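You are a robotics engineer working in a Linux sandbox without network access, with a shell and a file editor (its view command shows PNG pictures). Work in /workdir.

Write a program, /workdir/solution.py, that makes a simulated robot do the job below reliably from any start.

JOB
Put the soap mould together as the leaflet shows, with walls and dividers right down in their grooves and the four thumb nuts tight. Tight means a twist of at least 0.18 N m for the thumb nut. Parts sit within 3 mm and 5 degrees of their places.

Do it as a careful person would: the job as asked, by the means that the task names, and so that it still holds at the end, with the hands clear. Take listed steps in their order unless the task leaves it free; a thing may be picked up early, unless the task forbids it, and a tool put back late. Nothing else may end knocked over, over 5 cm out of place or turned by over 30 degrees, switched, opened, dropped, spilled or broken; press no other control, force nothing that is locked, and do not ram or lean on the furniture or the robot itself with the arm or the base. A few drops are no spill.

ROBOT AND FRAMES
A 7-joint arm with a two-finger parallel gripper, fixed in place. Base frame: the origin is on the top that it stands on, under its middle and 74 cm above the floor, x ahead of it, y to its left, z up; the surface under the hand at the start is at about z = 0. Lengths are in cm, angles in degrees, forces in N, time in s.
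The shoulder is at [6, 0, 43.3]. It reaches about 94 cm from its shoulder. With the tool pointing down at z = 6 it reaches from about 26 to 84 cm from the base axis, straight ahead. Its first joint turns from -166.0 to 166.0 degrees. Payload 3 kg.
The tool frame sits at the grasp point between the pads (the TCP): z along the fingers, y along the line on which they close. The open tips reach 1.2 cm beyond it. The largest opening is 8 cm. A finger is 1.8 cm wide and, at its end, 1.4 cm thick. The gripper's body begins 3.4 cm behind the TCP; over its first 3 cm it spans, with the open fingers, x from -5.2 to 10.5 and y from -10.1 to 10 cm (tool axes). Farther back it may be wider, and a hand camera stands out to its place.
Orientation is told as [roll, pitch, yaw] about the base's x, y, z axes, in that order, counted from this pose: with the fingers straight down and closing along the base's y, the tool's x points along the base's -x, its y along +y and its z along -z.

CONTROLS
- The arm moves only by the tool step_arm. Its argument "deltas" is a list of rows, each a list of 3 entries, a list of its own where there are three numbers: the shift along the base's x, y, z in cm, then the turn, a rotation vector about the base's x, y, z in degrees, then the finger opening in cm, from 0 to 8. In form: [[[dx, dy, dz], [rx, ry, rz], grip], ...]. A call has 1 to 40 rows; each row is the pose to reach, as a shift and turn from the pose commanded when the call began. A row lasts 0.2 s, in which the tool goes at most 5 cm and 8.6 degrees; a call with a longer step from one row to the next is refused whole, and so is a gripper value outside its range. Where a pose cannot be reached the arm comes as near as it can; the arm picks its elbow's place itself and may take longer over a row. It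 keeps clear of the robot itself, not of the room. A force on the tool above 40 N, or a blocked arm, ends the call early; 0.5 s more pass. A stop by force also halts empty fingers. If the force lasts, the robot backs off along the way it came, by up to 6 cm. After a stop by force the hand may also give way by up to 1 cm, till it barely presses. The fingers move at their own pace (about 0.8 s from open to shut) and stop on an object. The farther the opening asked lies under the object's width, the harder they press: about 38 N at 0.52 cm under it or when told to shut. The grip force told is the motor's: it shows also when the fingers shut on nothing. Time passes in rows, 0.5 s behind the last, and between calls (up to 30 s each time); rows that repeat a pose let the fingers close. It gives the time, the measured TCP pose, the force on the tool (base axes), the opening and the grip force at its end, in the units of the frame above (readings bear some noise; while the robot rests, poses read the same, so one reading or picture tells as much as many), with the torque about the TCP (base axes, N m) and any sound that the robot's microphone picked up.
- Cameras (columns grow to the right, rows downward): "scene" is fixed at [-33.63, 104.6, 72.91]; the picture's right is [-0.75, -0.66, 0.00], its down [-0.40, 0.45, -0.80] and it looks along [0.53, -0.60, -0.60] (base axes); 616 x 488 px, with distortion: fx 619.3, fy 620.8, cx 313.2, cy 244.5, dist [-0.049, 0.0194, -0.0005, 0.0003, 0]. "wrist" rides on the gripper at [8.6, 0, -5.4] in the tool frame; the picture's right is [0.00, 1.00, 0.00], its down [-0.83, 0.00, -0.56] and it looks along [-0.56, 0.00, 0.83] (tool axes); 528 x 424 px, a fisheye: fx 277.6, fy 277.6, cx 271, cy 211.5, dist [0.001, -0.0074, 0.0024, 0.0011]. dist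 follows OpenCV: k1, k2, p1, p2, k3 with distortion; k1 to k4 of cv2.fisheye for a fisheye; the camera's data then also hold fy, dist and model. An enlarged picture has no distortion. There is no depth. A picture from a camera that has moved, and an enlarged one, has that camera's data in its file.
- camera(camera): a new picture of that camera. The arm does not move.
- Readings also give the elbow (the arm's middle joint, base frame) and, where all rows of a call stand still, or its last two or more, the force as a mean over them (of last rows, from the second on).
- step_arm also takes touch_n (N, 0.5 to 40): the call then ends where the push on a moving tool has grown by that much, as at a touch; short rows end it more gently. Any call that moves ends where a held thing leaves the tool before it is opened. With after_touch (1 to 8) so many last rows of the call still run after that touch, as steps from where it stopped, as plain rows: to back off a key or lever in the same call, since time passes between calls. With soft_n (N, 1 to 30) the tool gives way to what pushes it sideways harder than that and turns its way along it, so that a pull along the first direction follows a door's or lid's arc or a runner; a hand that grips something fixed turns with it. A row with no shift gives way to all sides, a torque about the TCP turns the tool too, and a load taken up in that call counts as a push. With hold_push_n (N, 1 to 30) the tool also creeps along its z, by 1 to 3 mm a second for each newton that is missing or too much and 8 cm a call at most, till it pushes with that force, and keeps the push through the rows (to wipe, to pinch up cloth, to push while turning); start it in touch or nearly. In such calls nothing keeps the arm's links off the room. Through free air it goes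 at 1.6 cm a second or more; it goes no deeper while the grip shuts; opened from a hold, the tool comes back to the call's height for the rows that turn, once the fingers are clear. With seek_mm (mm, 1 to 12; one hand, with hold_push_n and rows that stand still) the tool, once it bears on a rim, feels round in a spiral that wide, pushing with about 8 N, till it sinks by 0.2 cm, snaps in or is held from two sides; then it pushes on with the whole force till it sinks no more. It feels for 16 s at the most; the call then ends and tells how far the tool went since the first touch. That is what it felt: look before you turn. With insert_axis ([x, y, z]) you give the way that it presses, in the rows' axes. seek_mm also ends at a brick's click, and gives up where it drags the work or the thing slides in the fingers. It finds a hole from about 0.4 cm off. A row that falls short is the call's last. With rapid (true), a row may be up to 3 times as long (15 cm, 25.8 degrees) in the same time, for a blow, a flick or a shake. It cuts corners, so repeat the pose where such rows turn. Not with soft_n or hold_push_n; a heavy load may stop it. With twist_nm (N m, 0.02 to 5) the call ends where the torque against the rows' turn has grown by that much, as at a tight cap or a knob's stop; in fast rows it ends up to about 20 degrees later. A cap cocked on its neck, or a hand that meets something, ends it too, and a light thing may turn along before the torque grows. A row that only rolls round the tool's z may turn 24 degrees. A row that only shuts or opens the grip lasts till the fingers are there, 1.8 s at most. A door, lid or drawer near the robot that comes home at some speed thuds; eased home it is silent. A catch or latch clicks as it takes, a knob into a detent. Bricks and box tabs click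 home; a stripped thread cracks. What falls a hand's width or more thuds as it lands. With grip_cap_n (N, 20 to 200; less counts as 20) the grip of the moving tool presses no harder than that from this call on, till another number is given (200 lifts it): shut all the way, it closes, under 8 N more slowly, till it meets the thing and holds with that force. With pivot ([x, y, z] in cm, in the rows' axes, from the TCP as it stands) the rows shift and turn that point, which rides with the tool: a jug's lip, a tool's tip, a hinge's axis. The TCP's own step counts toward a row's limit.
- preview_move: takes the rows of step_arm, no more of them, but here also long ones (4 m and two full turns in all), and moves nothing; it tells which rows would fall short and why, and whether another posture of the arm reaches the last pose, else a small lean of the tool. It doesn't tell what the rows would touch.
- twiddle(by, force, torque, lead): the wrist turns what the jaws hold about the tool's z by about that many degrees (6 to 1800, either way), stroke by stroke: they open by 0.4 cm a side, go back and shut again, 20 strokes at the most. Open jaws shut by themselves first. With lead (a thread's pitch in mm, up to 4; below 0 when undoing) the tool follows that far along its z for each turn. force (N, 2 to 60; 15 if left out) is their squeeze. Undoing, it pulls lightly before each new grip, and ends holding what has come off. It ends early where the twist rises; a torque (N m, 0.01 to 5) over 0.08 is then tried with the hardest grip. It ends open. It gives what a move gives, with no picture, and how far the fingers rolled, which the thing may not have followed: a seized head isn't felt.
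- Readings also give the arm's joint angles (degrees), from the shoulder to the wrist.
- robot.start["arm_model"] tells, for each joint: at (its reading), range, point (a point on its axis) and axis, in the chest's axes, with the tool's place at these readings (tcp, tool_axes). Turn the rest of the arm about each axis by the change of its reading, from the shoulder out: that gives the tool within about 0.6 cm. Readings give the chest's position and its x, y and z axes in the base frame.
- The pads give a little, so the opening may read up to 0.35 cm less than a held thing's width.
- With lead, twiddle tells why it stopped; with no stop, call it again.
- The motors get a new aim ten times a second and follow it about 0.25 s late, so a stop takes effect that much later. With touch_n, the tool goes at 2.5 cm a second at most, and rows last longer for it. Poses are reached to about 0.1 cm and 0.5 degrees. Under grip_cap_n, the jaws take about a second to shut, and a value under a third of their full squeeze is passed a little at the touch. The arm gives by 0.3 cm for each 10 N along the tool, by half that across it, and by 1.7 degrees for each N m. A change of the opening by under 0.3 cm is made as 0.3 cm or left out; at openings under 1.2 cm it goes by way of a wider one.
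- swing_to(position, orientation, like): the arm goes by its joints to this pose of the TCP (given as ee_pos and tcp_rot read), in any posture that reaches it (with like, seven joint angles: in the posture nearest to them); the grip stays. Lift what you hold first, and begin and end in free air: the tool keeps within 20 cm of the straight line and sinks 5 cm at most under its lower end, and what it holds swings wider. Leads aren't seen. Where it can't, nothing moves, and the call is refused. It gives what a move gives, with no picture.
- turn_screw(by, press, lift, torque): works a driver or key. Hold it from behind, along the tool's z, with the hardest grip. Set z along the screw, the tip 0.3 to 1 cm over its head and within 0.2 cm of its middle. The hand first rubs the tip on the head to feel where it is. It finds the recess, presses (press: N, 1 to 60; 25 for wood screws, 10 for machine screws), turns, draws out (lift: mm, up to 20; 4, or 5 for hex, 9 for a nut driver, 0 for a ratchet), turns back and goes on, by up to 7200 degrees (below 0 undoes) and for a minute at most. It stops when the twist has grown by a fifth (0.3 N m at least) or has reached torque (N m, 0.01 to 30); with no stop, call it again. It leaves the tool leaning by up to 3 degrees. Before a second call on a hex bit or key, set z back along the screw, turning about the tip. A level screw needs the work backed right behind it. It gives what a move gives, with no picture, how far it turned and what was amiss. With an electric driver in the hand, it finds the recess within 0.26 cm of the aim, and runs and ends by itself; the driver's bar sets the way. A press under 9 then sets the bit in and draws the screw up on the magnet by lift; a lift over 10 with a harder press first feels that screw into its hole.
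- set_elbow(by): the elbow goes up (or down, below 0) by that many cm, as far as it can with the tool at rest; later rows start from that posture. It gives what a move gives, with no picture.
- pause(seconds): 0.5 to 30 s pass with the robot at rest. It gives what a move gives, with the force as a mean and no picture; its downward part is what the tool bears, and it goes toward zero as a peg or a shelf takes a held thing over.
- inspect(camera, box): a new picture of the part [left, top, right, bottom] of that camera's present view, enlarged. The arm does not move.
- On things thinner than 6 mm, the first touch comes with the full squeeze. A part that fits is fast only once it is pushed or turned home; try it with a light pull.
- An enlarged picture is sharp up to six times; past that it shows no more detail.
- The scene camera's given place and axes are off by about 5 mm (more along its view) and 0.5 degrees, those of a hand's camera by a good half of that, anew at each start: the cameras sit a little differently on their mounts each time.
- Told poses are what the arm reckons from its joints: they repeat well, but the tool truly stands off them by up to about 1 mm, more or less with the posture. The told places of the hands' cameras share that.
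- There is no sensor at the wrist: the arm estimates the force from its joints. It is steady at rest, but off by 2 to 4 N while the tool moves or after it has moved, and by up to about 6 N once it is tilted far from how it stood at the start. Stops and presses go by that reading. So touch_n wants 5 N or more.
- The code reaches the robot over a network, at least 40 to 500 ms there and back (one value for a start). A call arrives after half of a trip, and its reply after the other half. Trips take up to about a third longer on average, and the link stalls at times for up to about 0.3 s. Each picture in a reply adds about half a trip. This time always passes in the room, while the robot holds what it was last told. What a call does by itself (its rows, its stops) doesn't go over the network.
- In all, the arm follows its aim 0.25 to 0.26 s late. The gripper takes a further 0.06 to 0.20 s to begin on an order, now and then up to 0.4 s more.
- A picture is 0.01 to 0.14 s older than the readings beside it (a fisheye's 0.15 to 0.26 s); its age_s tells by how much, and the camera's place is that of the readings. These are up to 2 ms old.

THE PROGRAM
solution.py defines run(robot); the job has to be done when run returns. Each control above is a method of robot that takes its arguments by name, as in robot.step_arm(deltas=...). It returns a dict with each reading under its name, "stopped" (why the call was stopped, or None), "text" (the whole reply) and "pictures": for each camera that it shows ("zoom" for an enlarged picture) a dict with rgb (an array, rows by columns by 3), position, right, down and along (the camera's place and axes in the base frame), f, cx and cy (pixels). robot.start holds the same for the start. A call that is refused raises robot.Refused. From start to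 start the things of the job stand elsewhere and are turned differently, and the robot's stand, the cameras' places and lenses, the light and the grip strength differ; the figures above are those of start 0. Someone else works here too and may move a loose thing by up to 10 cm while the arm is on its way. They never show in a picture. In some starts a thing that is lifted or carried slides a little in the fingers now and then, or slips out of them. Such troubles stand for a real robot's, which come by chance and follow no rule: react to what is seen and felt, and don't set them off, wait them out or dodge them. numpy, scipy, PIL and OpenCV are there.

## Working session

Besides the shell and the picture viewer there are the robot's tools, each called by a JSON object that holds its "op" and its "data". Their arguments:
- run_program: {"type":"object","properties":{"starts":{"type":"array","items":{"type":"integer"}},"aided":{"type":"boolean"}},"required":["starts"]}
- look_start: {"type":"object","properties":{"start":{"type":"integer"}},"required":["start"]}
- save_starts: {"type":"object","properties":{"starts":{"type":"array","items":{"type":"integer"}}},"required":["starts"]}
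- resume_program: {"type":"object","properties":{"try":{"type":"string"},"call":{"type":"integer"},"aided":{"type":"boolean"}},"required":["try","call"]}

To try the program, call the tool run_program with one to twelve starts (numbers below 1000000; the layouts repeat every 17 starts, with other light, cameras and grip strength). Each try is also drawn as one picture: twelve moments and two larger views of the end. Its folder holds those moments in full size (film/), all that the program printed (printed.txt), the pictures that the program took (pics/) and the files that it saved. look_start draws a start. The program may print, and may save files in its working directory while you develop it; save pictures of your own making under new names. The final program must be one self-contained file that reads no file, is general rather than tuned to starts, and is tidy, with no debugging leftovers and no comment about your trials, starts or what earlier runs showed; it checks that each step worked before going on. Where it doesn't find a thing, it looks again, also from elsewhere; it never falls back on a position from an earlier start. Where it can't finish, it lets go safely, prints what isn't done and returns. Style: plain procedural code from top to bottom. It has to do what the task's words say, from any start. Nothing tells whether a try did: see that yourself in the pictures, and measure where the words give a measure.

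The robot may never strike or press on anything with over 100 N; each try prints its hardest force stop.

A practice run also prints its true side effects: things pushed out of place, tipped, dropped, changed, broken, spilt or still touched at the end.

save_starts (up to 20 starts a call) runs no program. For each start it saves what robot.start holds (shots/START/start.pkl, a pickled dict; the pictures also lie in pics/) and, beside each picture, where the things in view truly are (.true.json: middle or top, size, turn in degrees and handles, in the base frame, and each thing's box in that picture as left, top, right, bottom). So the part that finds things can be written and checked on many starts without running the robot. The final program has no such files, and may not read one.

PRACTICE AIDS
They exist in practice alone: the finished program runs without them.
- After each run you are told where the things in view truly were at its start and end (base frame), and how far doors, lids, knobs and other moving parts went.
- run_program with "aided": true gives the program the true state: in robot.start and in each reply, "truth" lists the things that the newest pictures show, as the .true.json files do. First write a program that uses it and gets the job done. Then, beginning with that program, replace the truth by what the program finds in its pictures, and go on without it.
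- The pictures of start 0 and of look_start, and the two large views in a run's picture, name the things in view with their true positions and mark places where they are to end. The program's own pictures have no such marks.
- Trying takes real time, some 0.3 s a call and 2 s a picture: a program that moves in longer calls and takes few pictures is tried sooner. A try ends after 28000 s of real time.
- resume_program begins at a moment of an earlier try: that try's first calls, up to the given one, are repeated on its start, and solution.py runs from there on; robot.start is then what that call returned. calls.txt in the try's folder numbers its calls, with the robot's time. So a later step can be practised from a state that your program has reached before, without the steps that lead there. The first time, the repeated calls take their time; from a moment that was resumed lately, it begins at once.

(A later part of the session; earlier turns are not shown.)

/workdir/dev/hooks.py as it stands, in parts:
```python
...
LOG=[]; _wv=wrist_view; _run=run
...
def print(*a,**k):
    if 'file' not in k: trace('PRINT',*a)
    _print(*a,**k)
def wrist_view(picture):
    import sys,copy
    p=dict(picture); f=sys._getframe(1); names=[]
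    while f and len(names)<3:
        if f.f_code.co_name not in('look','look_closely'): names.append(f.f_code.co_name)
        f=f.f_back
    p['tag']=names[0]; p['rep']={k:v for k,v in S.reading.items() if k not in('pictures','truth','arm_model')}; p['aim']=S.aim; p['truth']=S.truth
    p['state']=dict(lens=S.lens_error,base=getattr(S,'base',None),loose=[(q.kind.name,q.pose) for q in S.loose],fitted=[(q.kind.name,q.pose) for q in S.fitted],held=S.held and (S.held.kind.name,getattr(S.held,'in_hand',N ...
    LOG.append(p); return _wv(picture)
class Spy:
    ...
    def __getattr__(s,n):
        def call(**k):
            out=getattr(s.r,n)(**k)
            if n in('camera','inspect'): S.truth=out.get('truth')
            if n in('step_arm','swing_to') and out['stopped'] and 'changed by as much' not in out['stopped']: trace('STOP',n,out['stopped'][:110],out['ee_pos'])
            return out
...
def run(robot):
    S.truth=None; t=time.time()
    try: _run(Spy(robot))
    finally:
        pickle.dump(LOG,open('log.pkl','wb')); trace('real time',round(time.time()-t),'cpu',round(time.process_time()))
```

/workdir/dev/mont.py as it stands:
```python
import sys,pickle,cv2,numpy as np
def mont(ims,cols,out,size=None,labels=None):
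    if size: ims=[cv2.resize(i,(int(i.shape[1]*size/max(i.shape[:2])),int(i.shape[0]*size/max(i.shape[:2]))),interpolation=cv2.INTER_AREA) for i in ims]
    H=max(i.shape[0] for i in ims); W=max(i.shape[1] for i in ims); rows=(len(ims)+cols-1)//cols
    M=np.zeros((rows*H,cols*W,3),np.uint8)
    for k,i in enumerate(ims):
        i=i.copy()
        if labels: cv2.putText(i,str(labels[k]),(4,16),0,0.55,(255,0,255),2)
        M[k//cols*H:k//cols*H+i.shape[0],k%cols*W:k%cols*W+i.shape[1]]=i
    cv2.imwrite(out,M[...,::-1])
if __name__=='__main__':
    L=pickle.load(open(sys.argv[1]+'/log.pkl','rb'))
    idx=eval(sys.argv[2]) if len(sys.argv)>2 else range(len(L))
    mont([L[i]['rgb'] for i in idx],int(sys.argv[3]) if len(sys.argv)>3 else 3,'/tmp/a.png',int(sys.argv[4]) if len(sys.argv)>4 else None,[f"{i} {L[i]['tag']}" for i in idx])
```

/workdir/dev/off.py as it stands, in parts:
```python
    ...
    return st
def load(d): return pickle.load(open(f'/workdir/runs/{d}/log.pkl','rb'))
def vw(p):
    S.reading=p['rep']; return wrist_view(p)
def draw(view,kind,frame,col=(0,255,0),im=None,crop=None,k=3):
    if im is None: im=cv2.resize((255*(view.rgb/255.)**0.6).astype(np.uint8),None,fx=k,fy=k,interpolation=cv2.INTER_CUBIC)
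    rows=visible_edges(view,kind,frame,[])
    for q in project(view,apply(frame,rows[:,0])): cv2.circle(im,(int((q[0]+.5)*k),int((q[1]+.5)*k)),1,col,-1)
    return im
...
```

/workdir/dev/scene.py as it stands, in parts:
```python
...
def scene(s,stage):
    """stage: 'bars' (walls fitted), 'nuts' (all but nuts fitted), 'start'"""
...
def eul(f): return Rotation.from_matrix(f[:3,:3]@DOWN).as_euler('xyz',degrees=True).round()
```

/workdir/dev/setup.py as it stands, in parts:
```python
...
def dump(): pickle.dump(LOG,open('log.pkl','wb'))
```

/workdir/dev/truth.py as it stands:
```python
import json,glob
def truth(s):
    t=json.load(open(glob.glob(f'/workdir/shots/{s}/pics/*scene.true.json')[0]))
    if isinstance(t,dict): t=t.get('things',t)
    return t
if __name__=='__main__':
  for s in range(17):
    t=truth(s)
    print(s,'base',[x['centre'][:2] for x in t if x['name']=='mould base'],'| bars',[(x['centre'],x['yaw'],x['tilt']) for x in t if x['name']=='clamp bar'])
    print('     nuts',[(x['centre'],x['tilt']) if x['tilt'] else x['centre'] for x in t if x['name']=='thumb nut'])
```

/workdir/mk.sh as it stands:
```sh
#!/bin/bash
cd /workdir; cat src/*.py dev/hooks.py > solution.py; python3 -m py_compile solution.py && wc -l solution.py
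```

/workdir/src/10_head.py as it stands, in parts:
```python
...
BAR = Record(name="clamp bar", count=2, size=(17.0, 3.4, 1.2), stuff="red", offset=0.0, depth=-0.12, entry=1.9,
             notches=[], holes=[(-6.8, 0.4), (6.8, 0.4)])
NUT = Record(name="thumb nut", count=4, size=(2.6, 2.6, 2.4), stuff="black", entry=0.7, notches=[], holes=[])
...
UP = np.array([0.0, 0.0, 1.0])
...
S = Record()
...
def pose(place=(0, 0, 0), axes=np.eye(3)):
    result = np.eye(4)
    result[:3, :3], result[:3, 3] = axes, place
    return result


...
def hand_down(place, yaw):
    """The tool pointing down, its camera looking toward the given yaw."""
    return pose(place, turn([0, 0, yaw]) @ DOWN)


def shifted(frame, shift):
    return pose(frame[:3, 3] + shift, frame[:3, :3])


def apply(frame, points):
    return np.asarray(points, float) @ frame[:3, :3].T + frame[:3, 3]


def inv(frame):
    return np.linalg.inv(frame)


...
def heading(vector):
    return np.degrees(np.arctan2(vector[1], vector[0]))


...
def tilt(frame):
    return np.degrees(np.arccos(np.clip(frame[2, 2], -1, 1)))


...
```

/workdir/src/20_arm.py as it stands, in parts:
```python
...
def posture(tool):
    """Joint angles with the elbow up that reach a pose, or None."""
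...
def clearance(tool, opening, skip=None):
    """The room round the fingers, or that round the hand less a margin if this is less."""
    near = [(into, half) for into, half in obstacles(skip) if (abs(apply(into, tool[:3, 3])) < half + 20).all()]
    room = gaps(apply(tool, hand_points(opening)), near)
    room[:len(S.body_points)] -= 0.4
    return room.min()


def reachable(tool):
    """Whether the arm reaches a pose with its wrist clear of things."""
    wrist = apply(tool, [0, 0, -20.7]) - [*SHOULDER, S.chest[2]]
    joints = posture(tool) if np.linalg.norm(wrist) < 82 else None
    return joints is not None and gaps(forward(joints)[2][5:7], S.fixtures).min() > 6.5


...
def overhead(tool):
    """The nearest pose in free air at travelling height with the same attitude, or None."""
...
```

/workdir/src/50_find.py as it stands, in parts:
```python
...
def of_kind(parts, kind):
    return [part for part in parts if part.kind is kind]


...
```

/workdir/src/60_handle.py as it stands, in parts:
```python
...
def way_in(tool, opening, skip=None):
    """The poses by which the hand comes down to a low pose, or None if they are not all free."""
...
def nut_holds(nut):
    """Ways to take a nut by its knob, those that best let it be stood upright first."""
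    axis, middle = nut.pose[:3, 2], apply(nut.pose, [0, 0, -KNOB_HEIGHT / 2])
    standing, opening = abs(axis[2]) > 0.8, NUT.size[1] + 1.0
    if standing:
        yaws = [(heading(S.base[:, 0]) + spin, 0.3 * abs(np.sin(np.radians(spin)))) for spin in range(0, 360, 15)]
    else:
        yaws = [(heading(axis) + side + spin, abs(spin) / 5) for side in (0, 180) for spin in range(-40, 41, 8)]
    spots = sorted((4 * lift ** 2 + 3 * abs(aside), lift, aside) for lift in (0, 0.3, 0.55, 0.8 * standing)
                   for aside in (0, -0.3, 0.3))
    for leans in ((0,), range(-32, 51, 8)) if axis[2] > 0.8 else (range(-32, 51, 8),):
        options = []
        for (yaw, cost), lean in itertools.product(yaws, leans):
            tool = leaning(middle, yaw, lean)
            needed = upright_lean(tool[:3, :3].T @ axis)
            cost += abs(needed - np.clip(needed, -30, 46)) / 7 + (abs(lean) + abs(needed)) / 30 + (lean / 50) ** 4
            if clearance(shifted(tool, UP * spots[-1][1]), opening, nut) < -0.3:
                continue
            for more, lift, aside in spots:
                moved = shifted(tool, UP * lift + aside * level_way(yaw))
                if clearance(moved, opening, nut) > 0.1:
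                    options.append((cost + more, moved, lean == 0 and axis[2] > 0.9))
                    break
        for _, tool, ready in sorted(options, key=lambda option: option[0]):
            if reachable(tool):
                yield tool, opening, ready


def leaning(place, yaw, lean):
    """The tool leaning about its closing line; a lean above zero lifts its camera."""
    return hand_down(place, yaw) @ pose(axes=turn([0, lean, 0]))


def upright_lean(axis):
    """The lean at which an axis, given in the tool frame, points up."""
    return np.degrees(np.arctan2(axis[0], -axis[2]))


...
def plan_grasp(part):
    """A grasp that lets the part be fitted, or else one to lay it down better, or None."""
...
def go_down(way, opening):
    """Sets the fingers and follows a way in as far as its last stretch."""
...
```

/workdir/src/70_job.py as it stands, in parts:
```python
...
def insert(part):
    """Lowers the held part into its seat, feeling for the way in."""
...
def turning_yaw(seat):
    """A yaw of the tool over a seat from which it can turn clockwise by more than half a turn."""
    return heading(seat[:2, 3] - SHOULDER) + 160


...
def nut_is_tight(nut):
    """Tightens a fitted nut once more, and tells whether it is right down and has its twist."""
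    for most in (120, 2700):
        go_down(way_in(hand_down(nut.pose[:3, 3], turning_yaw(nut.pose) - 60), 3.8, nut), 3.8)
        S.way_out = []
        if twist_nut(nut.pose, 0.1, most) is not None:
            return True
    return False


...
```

```bash
cd /workdir; nproc; cat > dev/p1.py <<'E'
exec(open('dev/off.py').read()); exec(open('dev/scene.py').read())
kind=eval(sys.argv[2])
for s in eval(sys.argv[1]):
    scene(s,'bars' if kind is BAR else 'nuts')
    for b in of_kind(S.loose,kind):
        t=time.time()
        g=plan_grasp(b)
        if g is None: print(s,b.pose[:3,3].round(1),f'tilt{tilt(b.pose):.0f}','NONE',f'{time.time()-t:.0f}s'); continue
        h=g.hold; T=b.pose@h
        if kind is BAR:
            if not g.ready: print(s,b.pose[:3,3].round(1),f'tilt{tilt(b.pose):.0f}',h[:3,3].round(1),eul(h),g.ready,'J',posture(T).round(),f'{time.time()-t:.0f}s')
        elif not g.ready: print(s,b.pose[:3,3].round(1),f'tilt{tilt(b.pose):.0f}',(T[:3,3]-apply(b.pose,[0,0,-.625])).round(1),'yaw',round(heading(T[:,1])-90),'lean',round(upright_lean(T[2,:3])),'need',round(upright_lean(inv(h)[:3,2])),'J',posture(T).round(),f'{time.time()-t:.0f}s')
E
(for g in "range(0,4)" "range(4,8)" "range(8,12)" "range(12,17)"; do OMP_NUM_THREADS=1 python3 dev/p1.py "$g" NUT & done; wait) 2>&1 | sort -n
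```

```text
2
1 [ 9.9 22.3  2.4] tilt0 [0. 0. 0.] yaw 90 lean 40 need 40 J [ 86.  39.  -3. 149.  -5.  32.  -2.] 2s
2 [11.1 27.4  2.4] tilt0 [0. 0. 0.] yaw -90 lean -8 need -8 J [  83.   39.   -2.  159.   -0.  -11. -189.] 4s
3 [19.  39.5  3.6] tilt0 NONE 3s
3 [19.  43.7  3.6] tilt0 [-0.2  0.2  0. ] yaw -225 lean 24 need 24 J [ 95.  44. -15. 127. -20.  26. -34.] 4s
4 [19.  25.5  3.6] tilt0 [0. 0. 0.] yaw 15 lean 8 need 8 J [ 49.  38.   9. 160.   0. -12.  41.] 4s
5 [11.8 26.7  2.4] tilt0 [0. 0. 0.] yaw -120 lean -24 need -24 J [  67.   37.    7.  152.    6.   14. -173.] 5s
6 [46.9 12.   1.3] tilt90 [0.  0.  0.3] yaw -82 lean 48 need -42 J [-18.  49.  20. 128.  67.  35.  13.] 7s
8 [14.  25.6  2.4] tilt0 NONE 5s
10 [12.6 28.7  1.6] tilt70 [-0.3 -0.1  0.5] yaw 25 lean 32 need 97 J [ 46.  40.  18. 148.  22.  20.  15.] 2s
11 [19.  25.5  3.6] tilt0 [0. 0. 0.] yaw 15 lean 8 need 8 J [ 49.  38.   9. 160.   0. -12.  41.] 3s
13 [15.7 26.8  3.6] tilt0 [0. 0. 0.] yaw -75 lean -8 need -8 J [  82.   37.  -10.  160.  -11.  -10. -201.] 4s
13 [19.  39.5  3.6] tilt0 [-0.3 -0.1  0. ] yaw 30 lean 8 need 8 J [ 63.  39.   7. 141.   4.   7.  34.] 10s
14 [ 9.4 52.6  0. ] tilt180 [0.  0.  0.8] yaw -90 lean -8 need 172 J [  87.   48.   -0.  117.   -0.   23. -183.] 7s
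14 [17.1 23.2  3.6] tilt0 [0. 0. 0.] yaw 45 lean 24 need 24 J [ 52.  35.   8. 156.   7.  13.   8.] 1s
15 [12.5 44.8  1.6] tilt71 [ 0.  0. -0.] yaw 15 lean 0 need 71 J [ 81.  44.  -0. 135.  -0.   1.  66.] 3s
16 [11.6 26.8  2.4] tilt0 [0. 0. 0.] yaw -90 lean -8 need -8 J [  82.   39.   -2.  160.   -0.  -12. -190.] 1s
```

```bash
cd /workdir; cat dev/truth.py; python3 - <<'E'
import sys; sys.path.insert(0,'dev')
from truth import truth
for s in (3,8,10,13,14,6):
    print(s,[(x['name'][:6],[round(v,1) for v in x['centre']],x['yaw'],x['tilt']) for x in truth(s) if x['name'] in('thumb nut','clamp bar')])
E
ls shots/8 shots/8/pics; ls runs/017_start3 runs/017_start3/film | head -30
```

```text
import json,glob
def truth(s):
    t=json.load(open(glob.glob(f'/workdir/shots/{s}/pics/*scene.true.json')[0]))
    if isinstance(t,dict): t=t.get('things',t)
    return t
if __name__=='__main__':
  for s in range(17):
    t=truth(s)
    print(s,'base',[x['centre'][:2] for x in t if x['name']=='mould base'],'| bars',[(x['centre'],x['yaw'],x['tilt']) for x in t if x['name']=='clamp bar'])
    print('     nuts',[(x['centre'],x['tilt']) if x['tilt'] else x['centre'] for x in t if x['name']=='thumb nut'])
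3 [('clamp ', [31.7, 76.5, 1.7], -71.0, 16), ('clamp ', [39.8, -1.4, 1.8], -91.0, 0), ('thumb ', [19.0, 43.7, 2.4], -21.0, 0), ('thumb ', [19.0, 39.5, 2.4], -90.0, 0), ('thumb ', [18.1, 34.0, 2.4], 160.0, 0), ('thumb ', [11.4, 32.2, 1.2], -139.0, 0)]
8 [('clamp ', [39.0, 76.9, 1.7], -4.0, 7), ('clamp ', [31.7, -9.8, 0.6], -111.0, 0), ('thumb ', [21.7, 43.5, 2.4], -134.0, 0), ('thumb ', [13.2, 37.3, 1.2], 27.0, 0), ('thumb ', [9.0, 30.2, 1.2], 142.0, 0), ('thumb ', [14.0, 25.6, 1.2], 157.0, 3)]
10 [('clamp ', [34.0, 75.3, 1.8], -106.0, 0), ('clamp ', [33.2, -6.5, 1.5], -16.0, 6), ('thumb ', [11.0, 44.9, 1.2], 6.0, 0), ('thumb ', [15.9, 37.1, 2.4], -89.0, 0), ('thumb ', [10.6, 34.3, 1.2], -113.0, 0), ('thumb ', [13.7, 28.4, 1.2], 89.0, 70)]
13 [('clamp ', [37.0, 76.8, 1.6], 109.0, 14), ('clamp ', [35.2, -6.4, 1.5], 10.0, 6), ('thumb ', [17.9, 44.0, 2.4], -117.0, 0), ('thumb ', [19.0, 39.5, 2.4], -90.0, 0), ('thumb ', [13.8, 33.9, 1.2], -38.0, 2), ('thumb ', [15.7, 26.8, 2.4], -150.0, 0)]
14 [('clamp ', [34.3, 75.8, 1.8], -46.0, 0), ('clamp ', [34.3, -3.8, 1.8], 44.0, 0), ('thumb ', [9.4, 52.6, 1.2], -61.0, 180), ('thumb ', [14.0, 39.3, 1.2], 145.0, 3), ('thumb ', [13.9, 29.9, 1.2], -170.0, 3), ('thumb ', [17.1, 23.2, 2.4], -59.0, 0)]
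6 [('clamp ', [0.2, 40.2, 1.8], 28.0, 0), ('clamp ', [82.0, 33.1, 1.5], -65.0, 6), ('thumb ', [31.8, 10.4, 1.2], -114.0, 0), ('thumb ', [34.8, 16.1, 2.4], -14.0, 0), ('thumb ', [42.4, 15.2, 2.4], 111.0, 0), ('thumb ', [46.9, 13.2, 1.3], 1.0, 90)]
shots/8:
pics
start.pkl

shots/8/pics:
000_scene.json
000_scene.png
000_scene.true.json
000_wrist.json
000_wrist.png
000_wrist.true.json
runs/017_start3:
calls.txt
film
film.png
log.pkl
pics
printed.txt
solution.py
trace.txt

runs/017_start3/film:
00_0s.png
01_4s.png
02_16s.png
03_22s.png
04_39s.png
05_49s.png
06_62s.png
07_68s.png
08_80s.png
09_92s.png
10_108s.png
11_110s.png
```

{"op": "look_start", "data": {"start": 8}}

```text
t: 0.0
ee_pos: [6.4, 51.88, 31.77]
tcp_rot: [0.0, 0.0, 0.0]
contact_force: [0.0, 0.0, 0.0]
wrist_torque: [0.0, 0.0, 0.0]
gripper_width: 8.0
grip_force: 0.0
joint angles: [89.8, 3.9, -0.2, 131.9, 0.0, 44.1, 89.5]
elbow: [6.11, 10.39, 74.31]
chest position: [-0.01, -0.0, 43.29]
chest axes: [[1.0, 0.0, 0.0], [0.0, 1.0, 0.0], [0.0, 0.0, 1.0]]
pictures: runs/019_start8/pics/000_scene.png, runs/019_start8/pics/000_wrist.png
```

View /workdir/runs/019_start8/pics/000_scene.png

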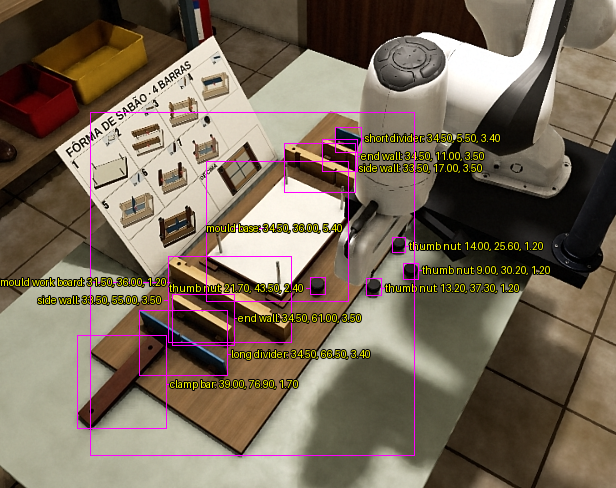

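View /workdir/runs/019_start8/pics/000_wrist.png

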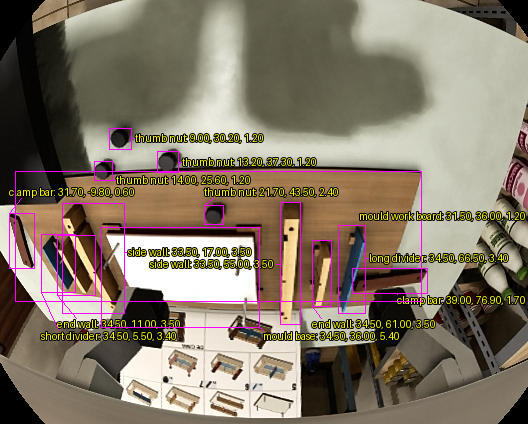

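```bash
cd /workdir; cat > dev/p2.py <<'E'
exec(open('dev/off.py').read()); exec(open('dev/scene.py').read())
for s,xy in ((8,(14,25.6)),(3,(19,39.5)),(3,(19,43.7)),(13,(19,39.5)),(13,(15.7,26.8)),(6,(46.9,12)),(10,(12.6,28.7))):
    scene(s,'nuts')
    b=min(of_kind(S.loose,NUT),key=lambda p:np.linalg.norm(p.pose[:2,3]-xy))
    S.loose=[b]
    t=time.time()
    g=plan_grasp(b)
    if g is None: print(s,b.pose[:3,3].round(1),'NONE'); 
    else:
        h=g.hold; T=b.pose@h
        print(s,b.pose[:3,3].round(1),g.ready,f'tilt{tilt(b.pose):.0f}',(T[:3,3]-apply(b.pose,[0,0,-.625])).round(1),'yaw',round(heading(T[:,1])-90),'lean',round(upright_lean(T[2,:3])),'need',round(upright_lean(inv(h)[:3,2])),'J',posture(T).round(),f'{time.time()-t:.0f}s')
scene(8,'nuts'); b=of_kind(S.loose,NUT)[-1]; S.loose=[b]; mid=apply(b.pose,[0,0,-.625])
for yaw in (90,-90,75,105,-75,-105,60,120):
  for lean in (0,-16,16,32):
    T=shifted(leaning(mid,yaw,lean),UP*.8); print(yaw,lean,round(clearance(T,3.6,b),2),posture(T) is not None,reachable(T),way_in(T,3.6,b) is not None)
E
python3 dev/p2.py
```

```text
8 [14.  25.6  2.4] NONE
3 [19.  39.5  3.6] True tilt0 [0. 0. 0.] yaw 30 lean 0 need 0 J [ 72.  39.  -0. 143.  -0.  -3.  42.] 0s
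3 [19.  43.7  3.6] True tilt0 [0. 0. 0.] yaw -30 lean 0 need 0 J [ 73.  41.  -0. 137.  -0.   2. 103.] 0s
13 [19.  39.5  3.6] True tilt0 [0. 0. 0.] yaw 30 lean 0 need 0 J [ 72.  40.   0. 143.  -0.  -3.  42.] 0s
13 [15.7 26.8  3.6] False tilt0 [0. 0. 0.] yaw -75 lean -8 need -8 J [  82.   37.  -10.  160.  -11.  -10. -201.] 2s
6 [46.9 12.   1.3] False tilt90 [0.  0.  0.3] yaw -90 lean 48 need -42 J [-17.  48.  20. 130.  79.  34.   8.] 6s
10 [12.6 28.7  1.6] False tilt70 [0.  0.  0.3] yaw 17 lean 40 need 107 J [ 42.  43.  18. 144.  28.  29.  13.] 1s
90 0 -1.78 True False False
90 -16 -1.67 False False False
90 16 -0.57 True True True
90 32 -0.12 True True True
-90 0 -1.3 True False False
-90 -16 -0.03 True True False
-90 16 -1.77 False False False
-90 32 -1.93 False False False
75 0 -1.78 True False False
75 -16 -1.67 False False False
75 16 -0.57 True True True
75 32 -0.12 True True True
105 0 -0.99 True False False
105 -16 -1.53 False False False
105 16 -0.57 True True True
105 32 -0.12 True True True
-75 0 -1.56 True False False
-75 -16 -0.14 True True False
-75 16 -1.72 False False False
-75 32 -1.93 False False False
-105 0 -1.3 True False False
-105 -16 -0.14 True True False
-105 16 -1.58 False False False
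-105 32 -1.93 False False False
60 0 -1.78 True False False
60 -16 -1.67 False False False
60 16 -0.57 True True True
60 32 -0.34 True True False
120 0 -1.98 True False False
120 -16 -1.98 False False False
120 16 -1.46 True True False
120 32 -0.53 True True False
```

```bash
cd /workdir; df -h . | tail -1; du -sh runs; free -g | head -2; cat runs/018_start14/trace.txt | tail -60 | cut -c1-200
```

```text
/dev/vda        252G  3.1G   79G   4% /
1.7G	runs
               total        used        free      shared  buff/cache   available
Mem:               3           0           3           0           0           3
487 #60 seated? [-0.08 -0.04 -0.1 ][ 0.  -0.5 -0.2] 0.99
492 #61 located long divider [34.59 66.48  5.59][-0.   0.  -0.7] 1.00
492 #61 plan [-1.   0.  -1.6][180.   0. 180.] True
498 #62 confirm [0.04 0.03 0.  ][-0.2  0.1  0.1] 0.97
504 #63 gripped [-0.03  0.03 -0.01][ 0.   0.  -0.1] 0.88
511 #64 held [ 0.07  0.01 -0.04][-0.   1.1 -0. ] 0.92 False
517 #65 held [ 0.01 -0.   -0.02][ 0. -1. -0.] 0.96 False
522 #66 held [ 0.04  0.   -0.01][ 0.   0.4 -0.1] 0.97 False
534 #66 tap 0 -0.06
542 #67 seated? [ 0.02 -0.1   0.21][-0.   0.1 -0.1] 0.84
546 #68 located short divider [34.58  5.51  5.59][ 0.   0.  -0.7] 1.00
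546 #68 plan [ 1.7  0.  -1.6][180.   0. 180.] True
553 #69 confirm [ 0.04  0.02 -0.02][ 0.   0.2 -0. ] 1.00
559 #70 gripped [0.   0.03 0.  ][ 0.   0.  -0.1] 0.87
566 #71 held [-0.01  0.01 -0.1 ][ 0.   0.1 -0.1] 0.90 False
571 #72 held [ 0.01 -0.    0.25][ 0.  -0.9 -0.1] 0.96 True
577 #73 held [ 0.04  0.   -0.11][-0.   2.  -0.1] 1.07 True
588 #73 tap 0 0.06
594 #74 seated? [0.03 0.08 0.14][-0.  -0.2  0. ] 0.98
606 #76 located clamp bar [34.38 -3.76  2.33][  0.2   0.1 132.8] 0.79
606 #76 plan [0.   0.   0.22][180.   0. 180.] True
614 #77 confirm [0.02 0.01 0.  ][ 0.  -0.2  0. ] 0.89
621 #78 gripped [ 0.03 -0.    0.01][ 0. -0. -0.] 0.83
628 #79 held [ 0.01 -0.   -0.03][-0.   0.1 -0. ] 1.00 False
636 #80 held [ 0.02 -0.01 -0.08][-0.   0.4 -0.1] 0.96 False
640 #81 held [ 0.01 -0.   -0.01][ 0.  -0.2 -0. ] 0.94 False
651 #81 tap 0 -0.07
657 #82 seated? [ 0.12 -0.01 -0.07][ 0.  -0.1 -0.4] 0.86
667 #84 located clamp bar [34.43 75.75  2.37][-0.   0.3 43.4] 0.76
667 #84 plan [-2.25  0.    0.32][180.  12. 180.] True
676 #85 confirm [ 0.08  0.06 -0.02][ 0.  -0.2 -0.1] 0.80
682 #86 gripped [ 0.03 -0.02 -0.  ][ 0. -0. -0.] 0.72
689 #87 held [0.04 0.01 0.02][ 0.  -0.2 -0. ] 0.83 False
694 #88 held [ 0.05  0.   -0.01][ 0.  -0.  -0.1] 0.93 False
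699 #89 held [ 0.05  0.01 -0.01][ 0.  -0.  -0.1] 0.97 False
709 #89 tap 0 -0.09
715 #90 seated? [-0.02  0.09 -0.05][0.  0.1 0.1] 0.94
720 #92 stud [-0.23  0.16  0.  ][-0. -0.  0.] 1.00
730 #96 located thumb nut [13.72 29.97  2.4 ][0.2 0.1 0. ] 1.23
730 #96 plan [13.72 29.97  2.52][180.    0.   89.2] True
742 #97 confirm [ 0.06  0.01 -0.01][0. 0. 0.] 0.53
769 #98 nut start 0 0.56 0.47 0.00
833 #98 twiddle 900.00 [41.4, 24.93, 11.03] None
896 #98 twiddle 900.00 [41.38, 24.84, 10.85] None
921 #98 twiddle 135.00 [41.32, 24.8, 10.74] the twist at the wrist rose to the torque asked for
925 #100 stud [-0.11 -0.29 -0.  ][ 0.  0. -0.] 0.29
935 #104 located thumb nut [14.01 39.36  2.4 ][ 0.2 -0.2 -0. ] 0.98
935 #104 plan [14.02 39.36  2.53][-180.     0.    89.2] True
946 #105 confirm [-0.04 -0.02 -0.01][ 0. -0. -0.] 0.76
974 #106 nut start 0 0.59 0.47 0.01
1038 #106 twiddle 900.00 [27.69, 47.26, 11.18] None
1100 #106 twiddle 900.00 [27.8, 47.27, 11.01] None
1125 #106 twiddle 158.00 [27.82, 47.3, 10.91] the twist at the wrist rose to the torque asked for
1129 #108 stud [-0.16  0.09 -0.  ][-0. -0. -0.] 0.59
1140 #112 located thumb nut [ 9.5  52.65  0.  ][180.   0. 180.] 0.97
1140 #112 plan [ 9.5  52.65  1.68][-180.   -50.   -90.8] False
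1151 #113 confirm [ 0.04  0.01 -0.01][ 0. -0.  0.] 0.42
1164 #114 PRINT trying again: the arm cannot swing there (it found no way there; nothing moved)
1164 #114 PRINT Not finished: the arm cannot swing there (it found no way there; nothing moved)
1164 #114 real time 2526 cpu 105
```

```bash
cd /workdir; python3 - <<'E'
import re
def sub(f,a,b,n=1):
    s=open(f).read(); assert s.count(a)>=1,(f,a); open(f,'w').write(s.replace(a,b,n))
sub('src/60_handle.py',"for lift in (0, 0.3, 0.55, 0.8 * standing)","for lift in (0, 0.3, 0.55, 0.8, 1.1)[:5 if standing else 3]")
sub('src/60_handle.py',"lean == 0 and axis[2] > 0.9))","lean == 0 and axis[2] > 0.9 and lift < 1))")
sub('src/70_job.py',"""        go_down(way_in(hand_down(nut.pose[:3, 3], turning_yaw(nut.pose) - 60), 3.8, nut), 3.8)
        S.way_out = []
""","""        top = overhead(hand_down(nut.pose[:3, 3] + 2 * UP, turning_yaw(nut.pose) - 60))
        if top is None:
            return False
        go_down([top, hand_down(nut.pose[:3, 3] + 2 * UP, turning_yaw(nut.pose) - 60)], 3.8)
        S.way_out = []
""")
sub('dev/hooks.py',"    LOG.append(p); return _wv(picture)","    p['rgb']=np.asarray(p['rgb'],np.uint8); pickle.dump(p,LF); LF.flush(); LOG.append(0); return _wv(picture)")
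sub('dev/hooks.py',"LOG=[];","LF=open('log.pkl','wb'); CAP=2300\nLOG=[];")
sub('dev/hooks.py',"        pickle.dump(LOG,open('log.pkl','wb')); trace","        trace")
sub('dev/hooks.py',"            out=getattr(s.r,n)(**k)\n","            if S.reading['t']>CAP: raise SystemError('time cap')\n            out=getattr(s.r,n)(**k)\n")
sub('dev/off.py',"def load(d): return pickle.load(open(f'/workdir/runs/{d}/log.pkl','rb'))","""def load(d):
    f=open(f'/workdir/runs/{d}/log.pkl','rb'); L=[]
    while True:
        try: x=pickle.load(f)
        except Exception: return L
        if isinstance(x,list): return x
        L.append(x)""")
E
python3 dev/p2.py | head -8; python3 -m pyflakes --version; ./mk.sh
```

```text
8 [14.  25.6  2.4] False tilt0 [0.  0.  1.1] yaw -90 lean -24 need -24 J [  83.   35.   -7.  154.   -6.   14. -187.] 3s
3 [19.  39.5  3.6] True tilt0 [0. 0. 0.] yaw 30 lean 0 need 0 J [ 72.  39.  -0. 143.  -0.  -3.  42.] 0s
3 [19.  43.7  3.6] True tilt0 [0. 0. 0.] yaw -30 lean 0 need 0 J [ 73.  41.  -0. 137.  -0.   2. 103.] 0s
13 [19.  39.5  3.6] True tilt0 [0. 0. 0.] yaw 30 lean 0 need 0 J [ 72.  40.   0. 143.  -0.  -3.  42.] 0s
13 [15.7 26.8  3.6] False tilt0 [0. 0. 0.] yaw -75 lean -8 need -8 J [  82.   37.  -10.  160.  -11.  -10. -201.] 2s
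6 [46.9 12.   1.3] False tilt90 [0.  0.  0.3] yaw -90 lean 48 need -42 J [-17.  48.  20. 130.  79.  34.   8.] 3s
10 [12.6 28.7  1.6] False tilt70 [0.  0.  0.3] yaw 17 lean 40 need 107 J [ 42.  43.  18. 144.  28.  29.  13.] 1s
90 0 -1.78 True False False
1658 solution.py
python3.13: No module named pyflakes
```

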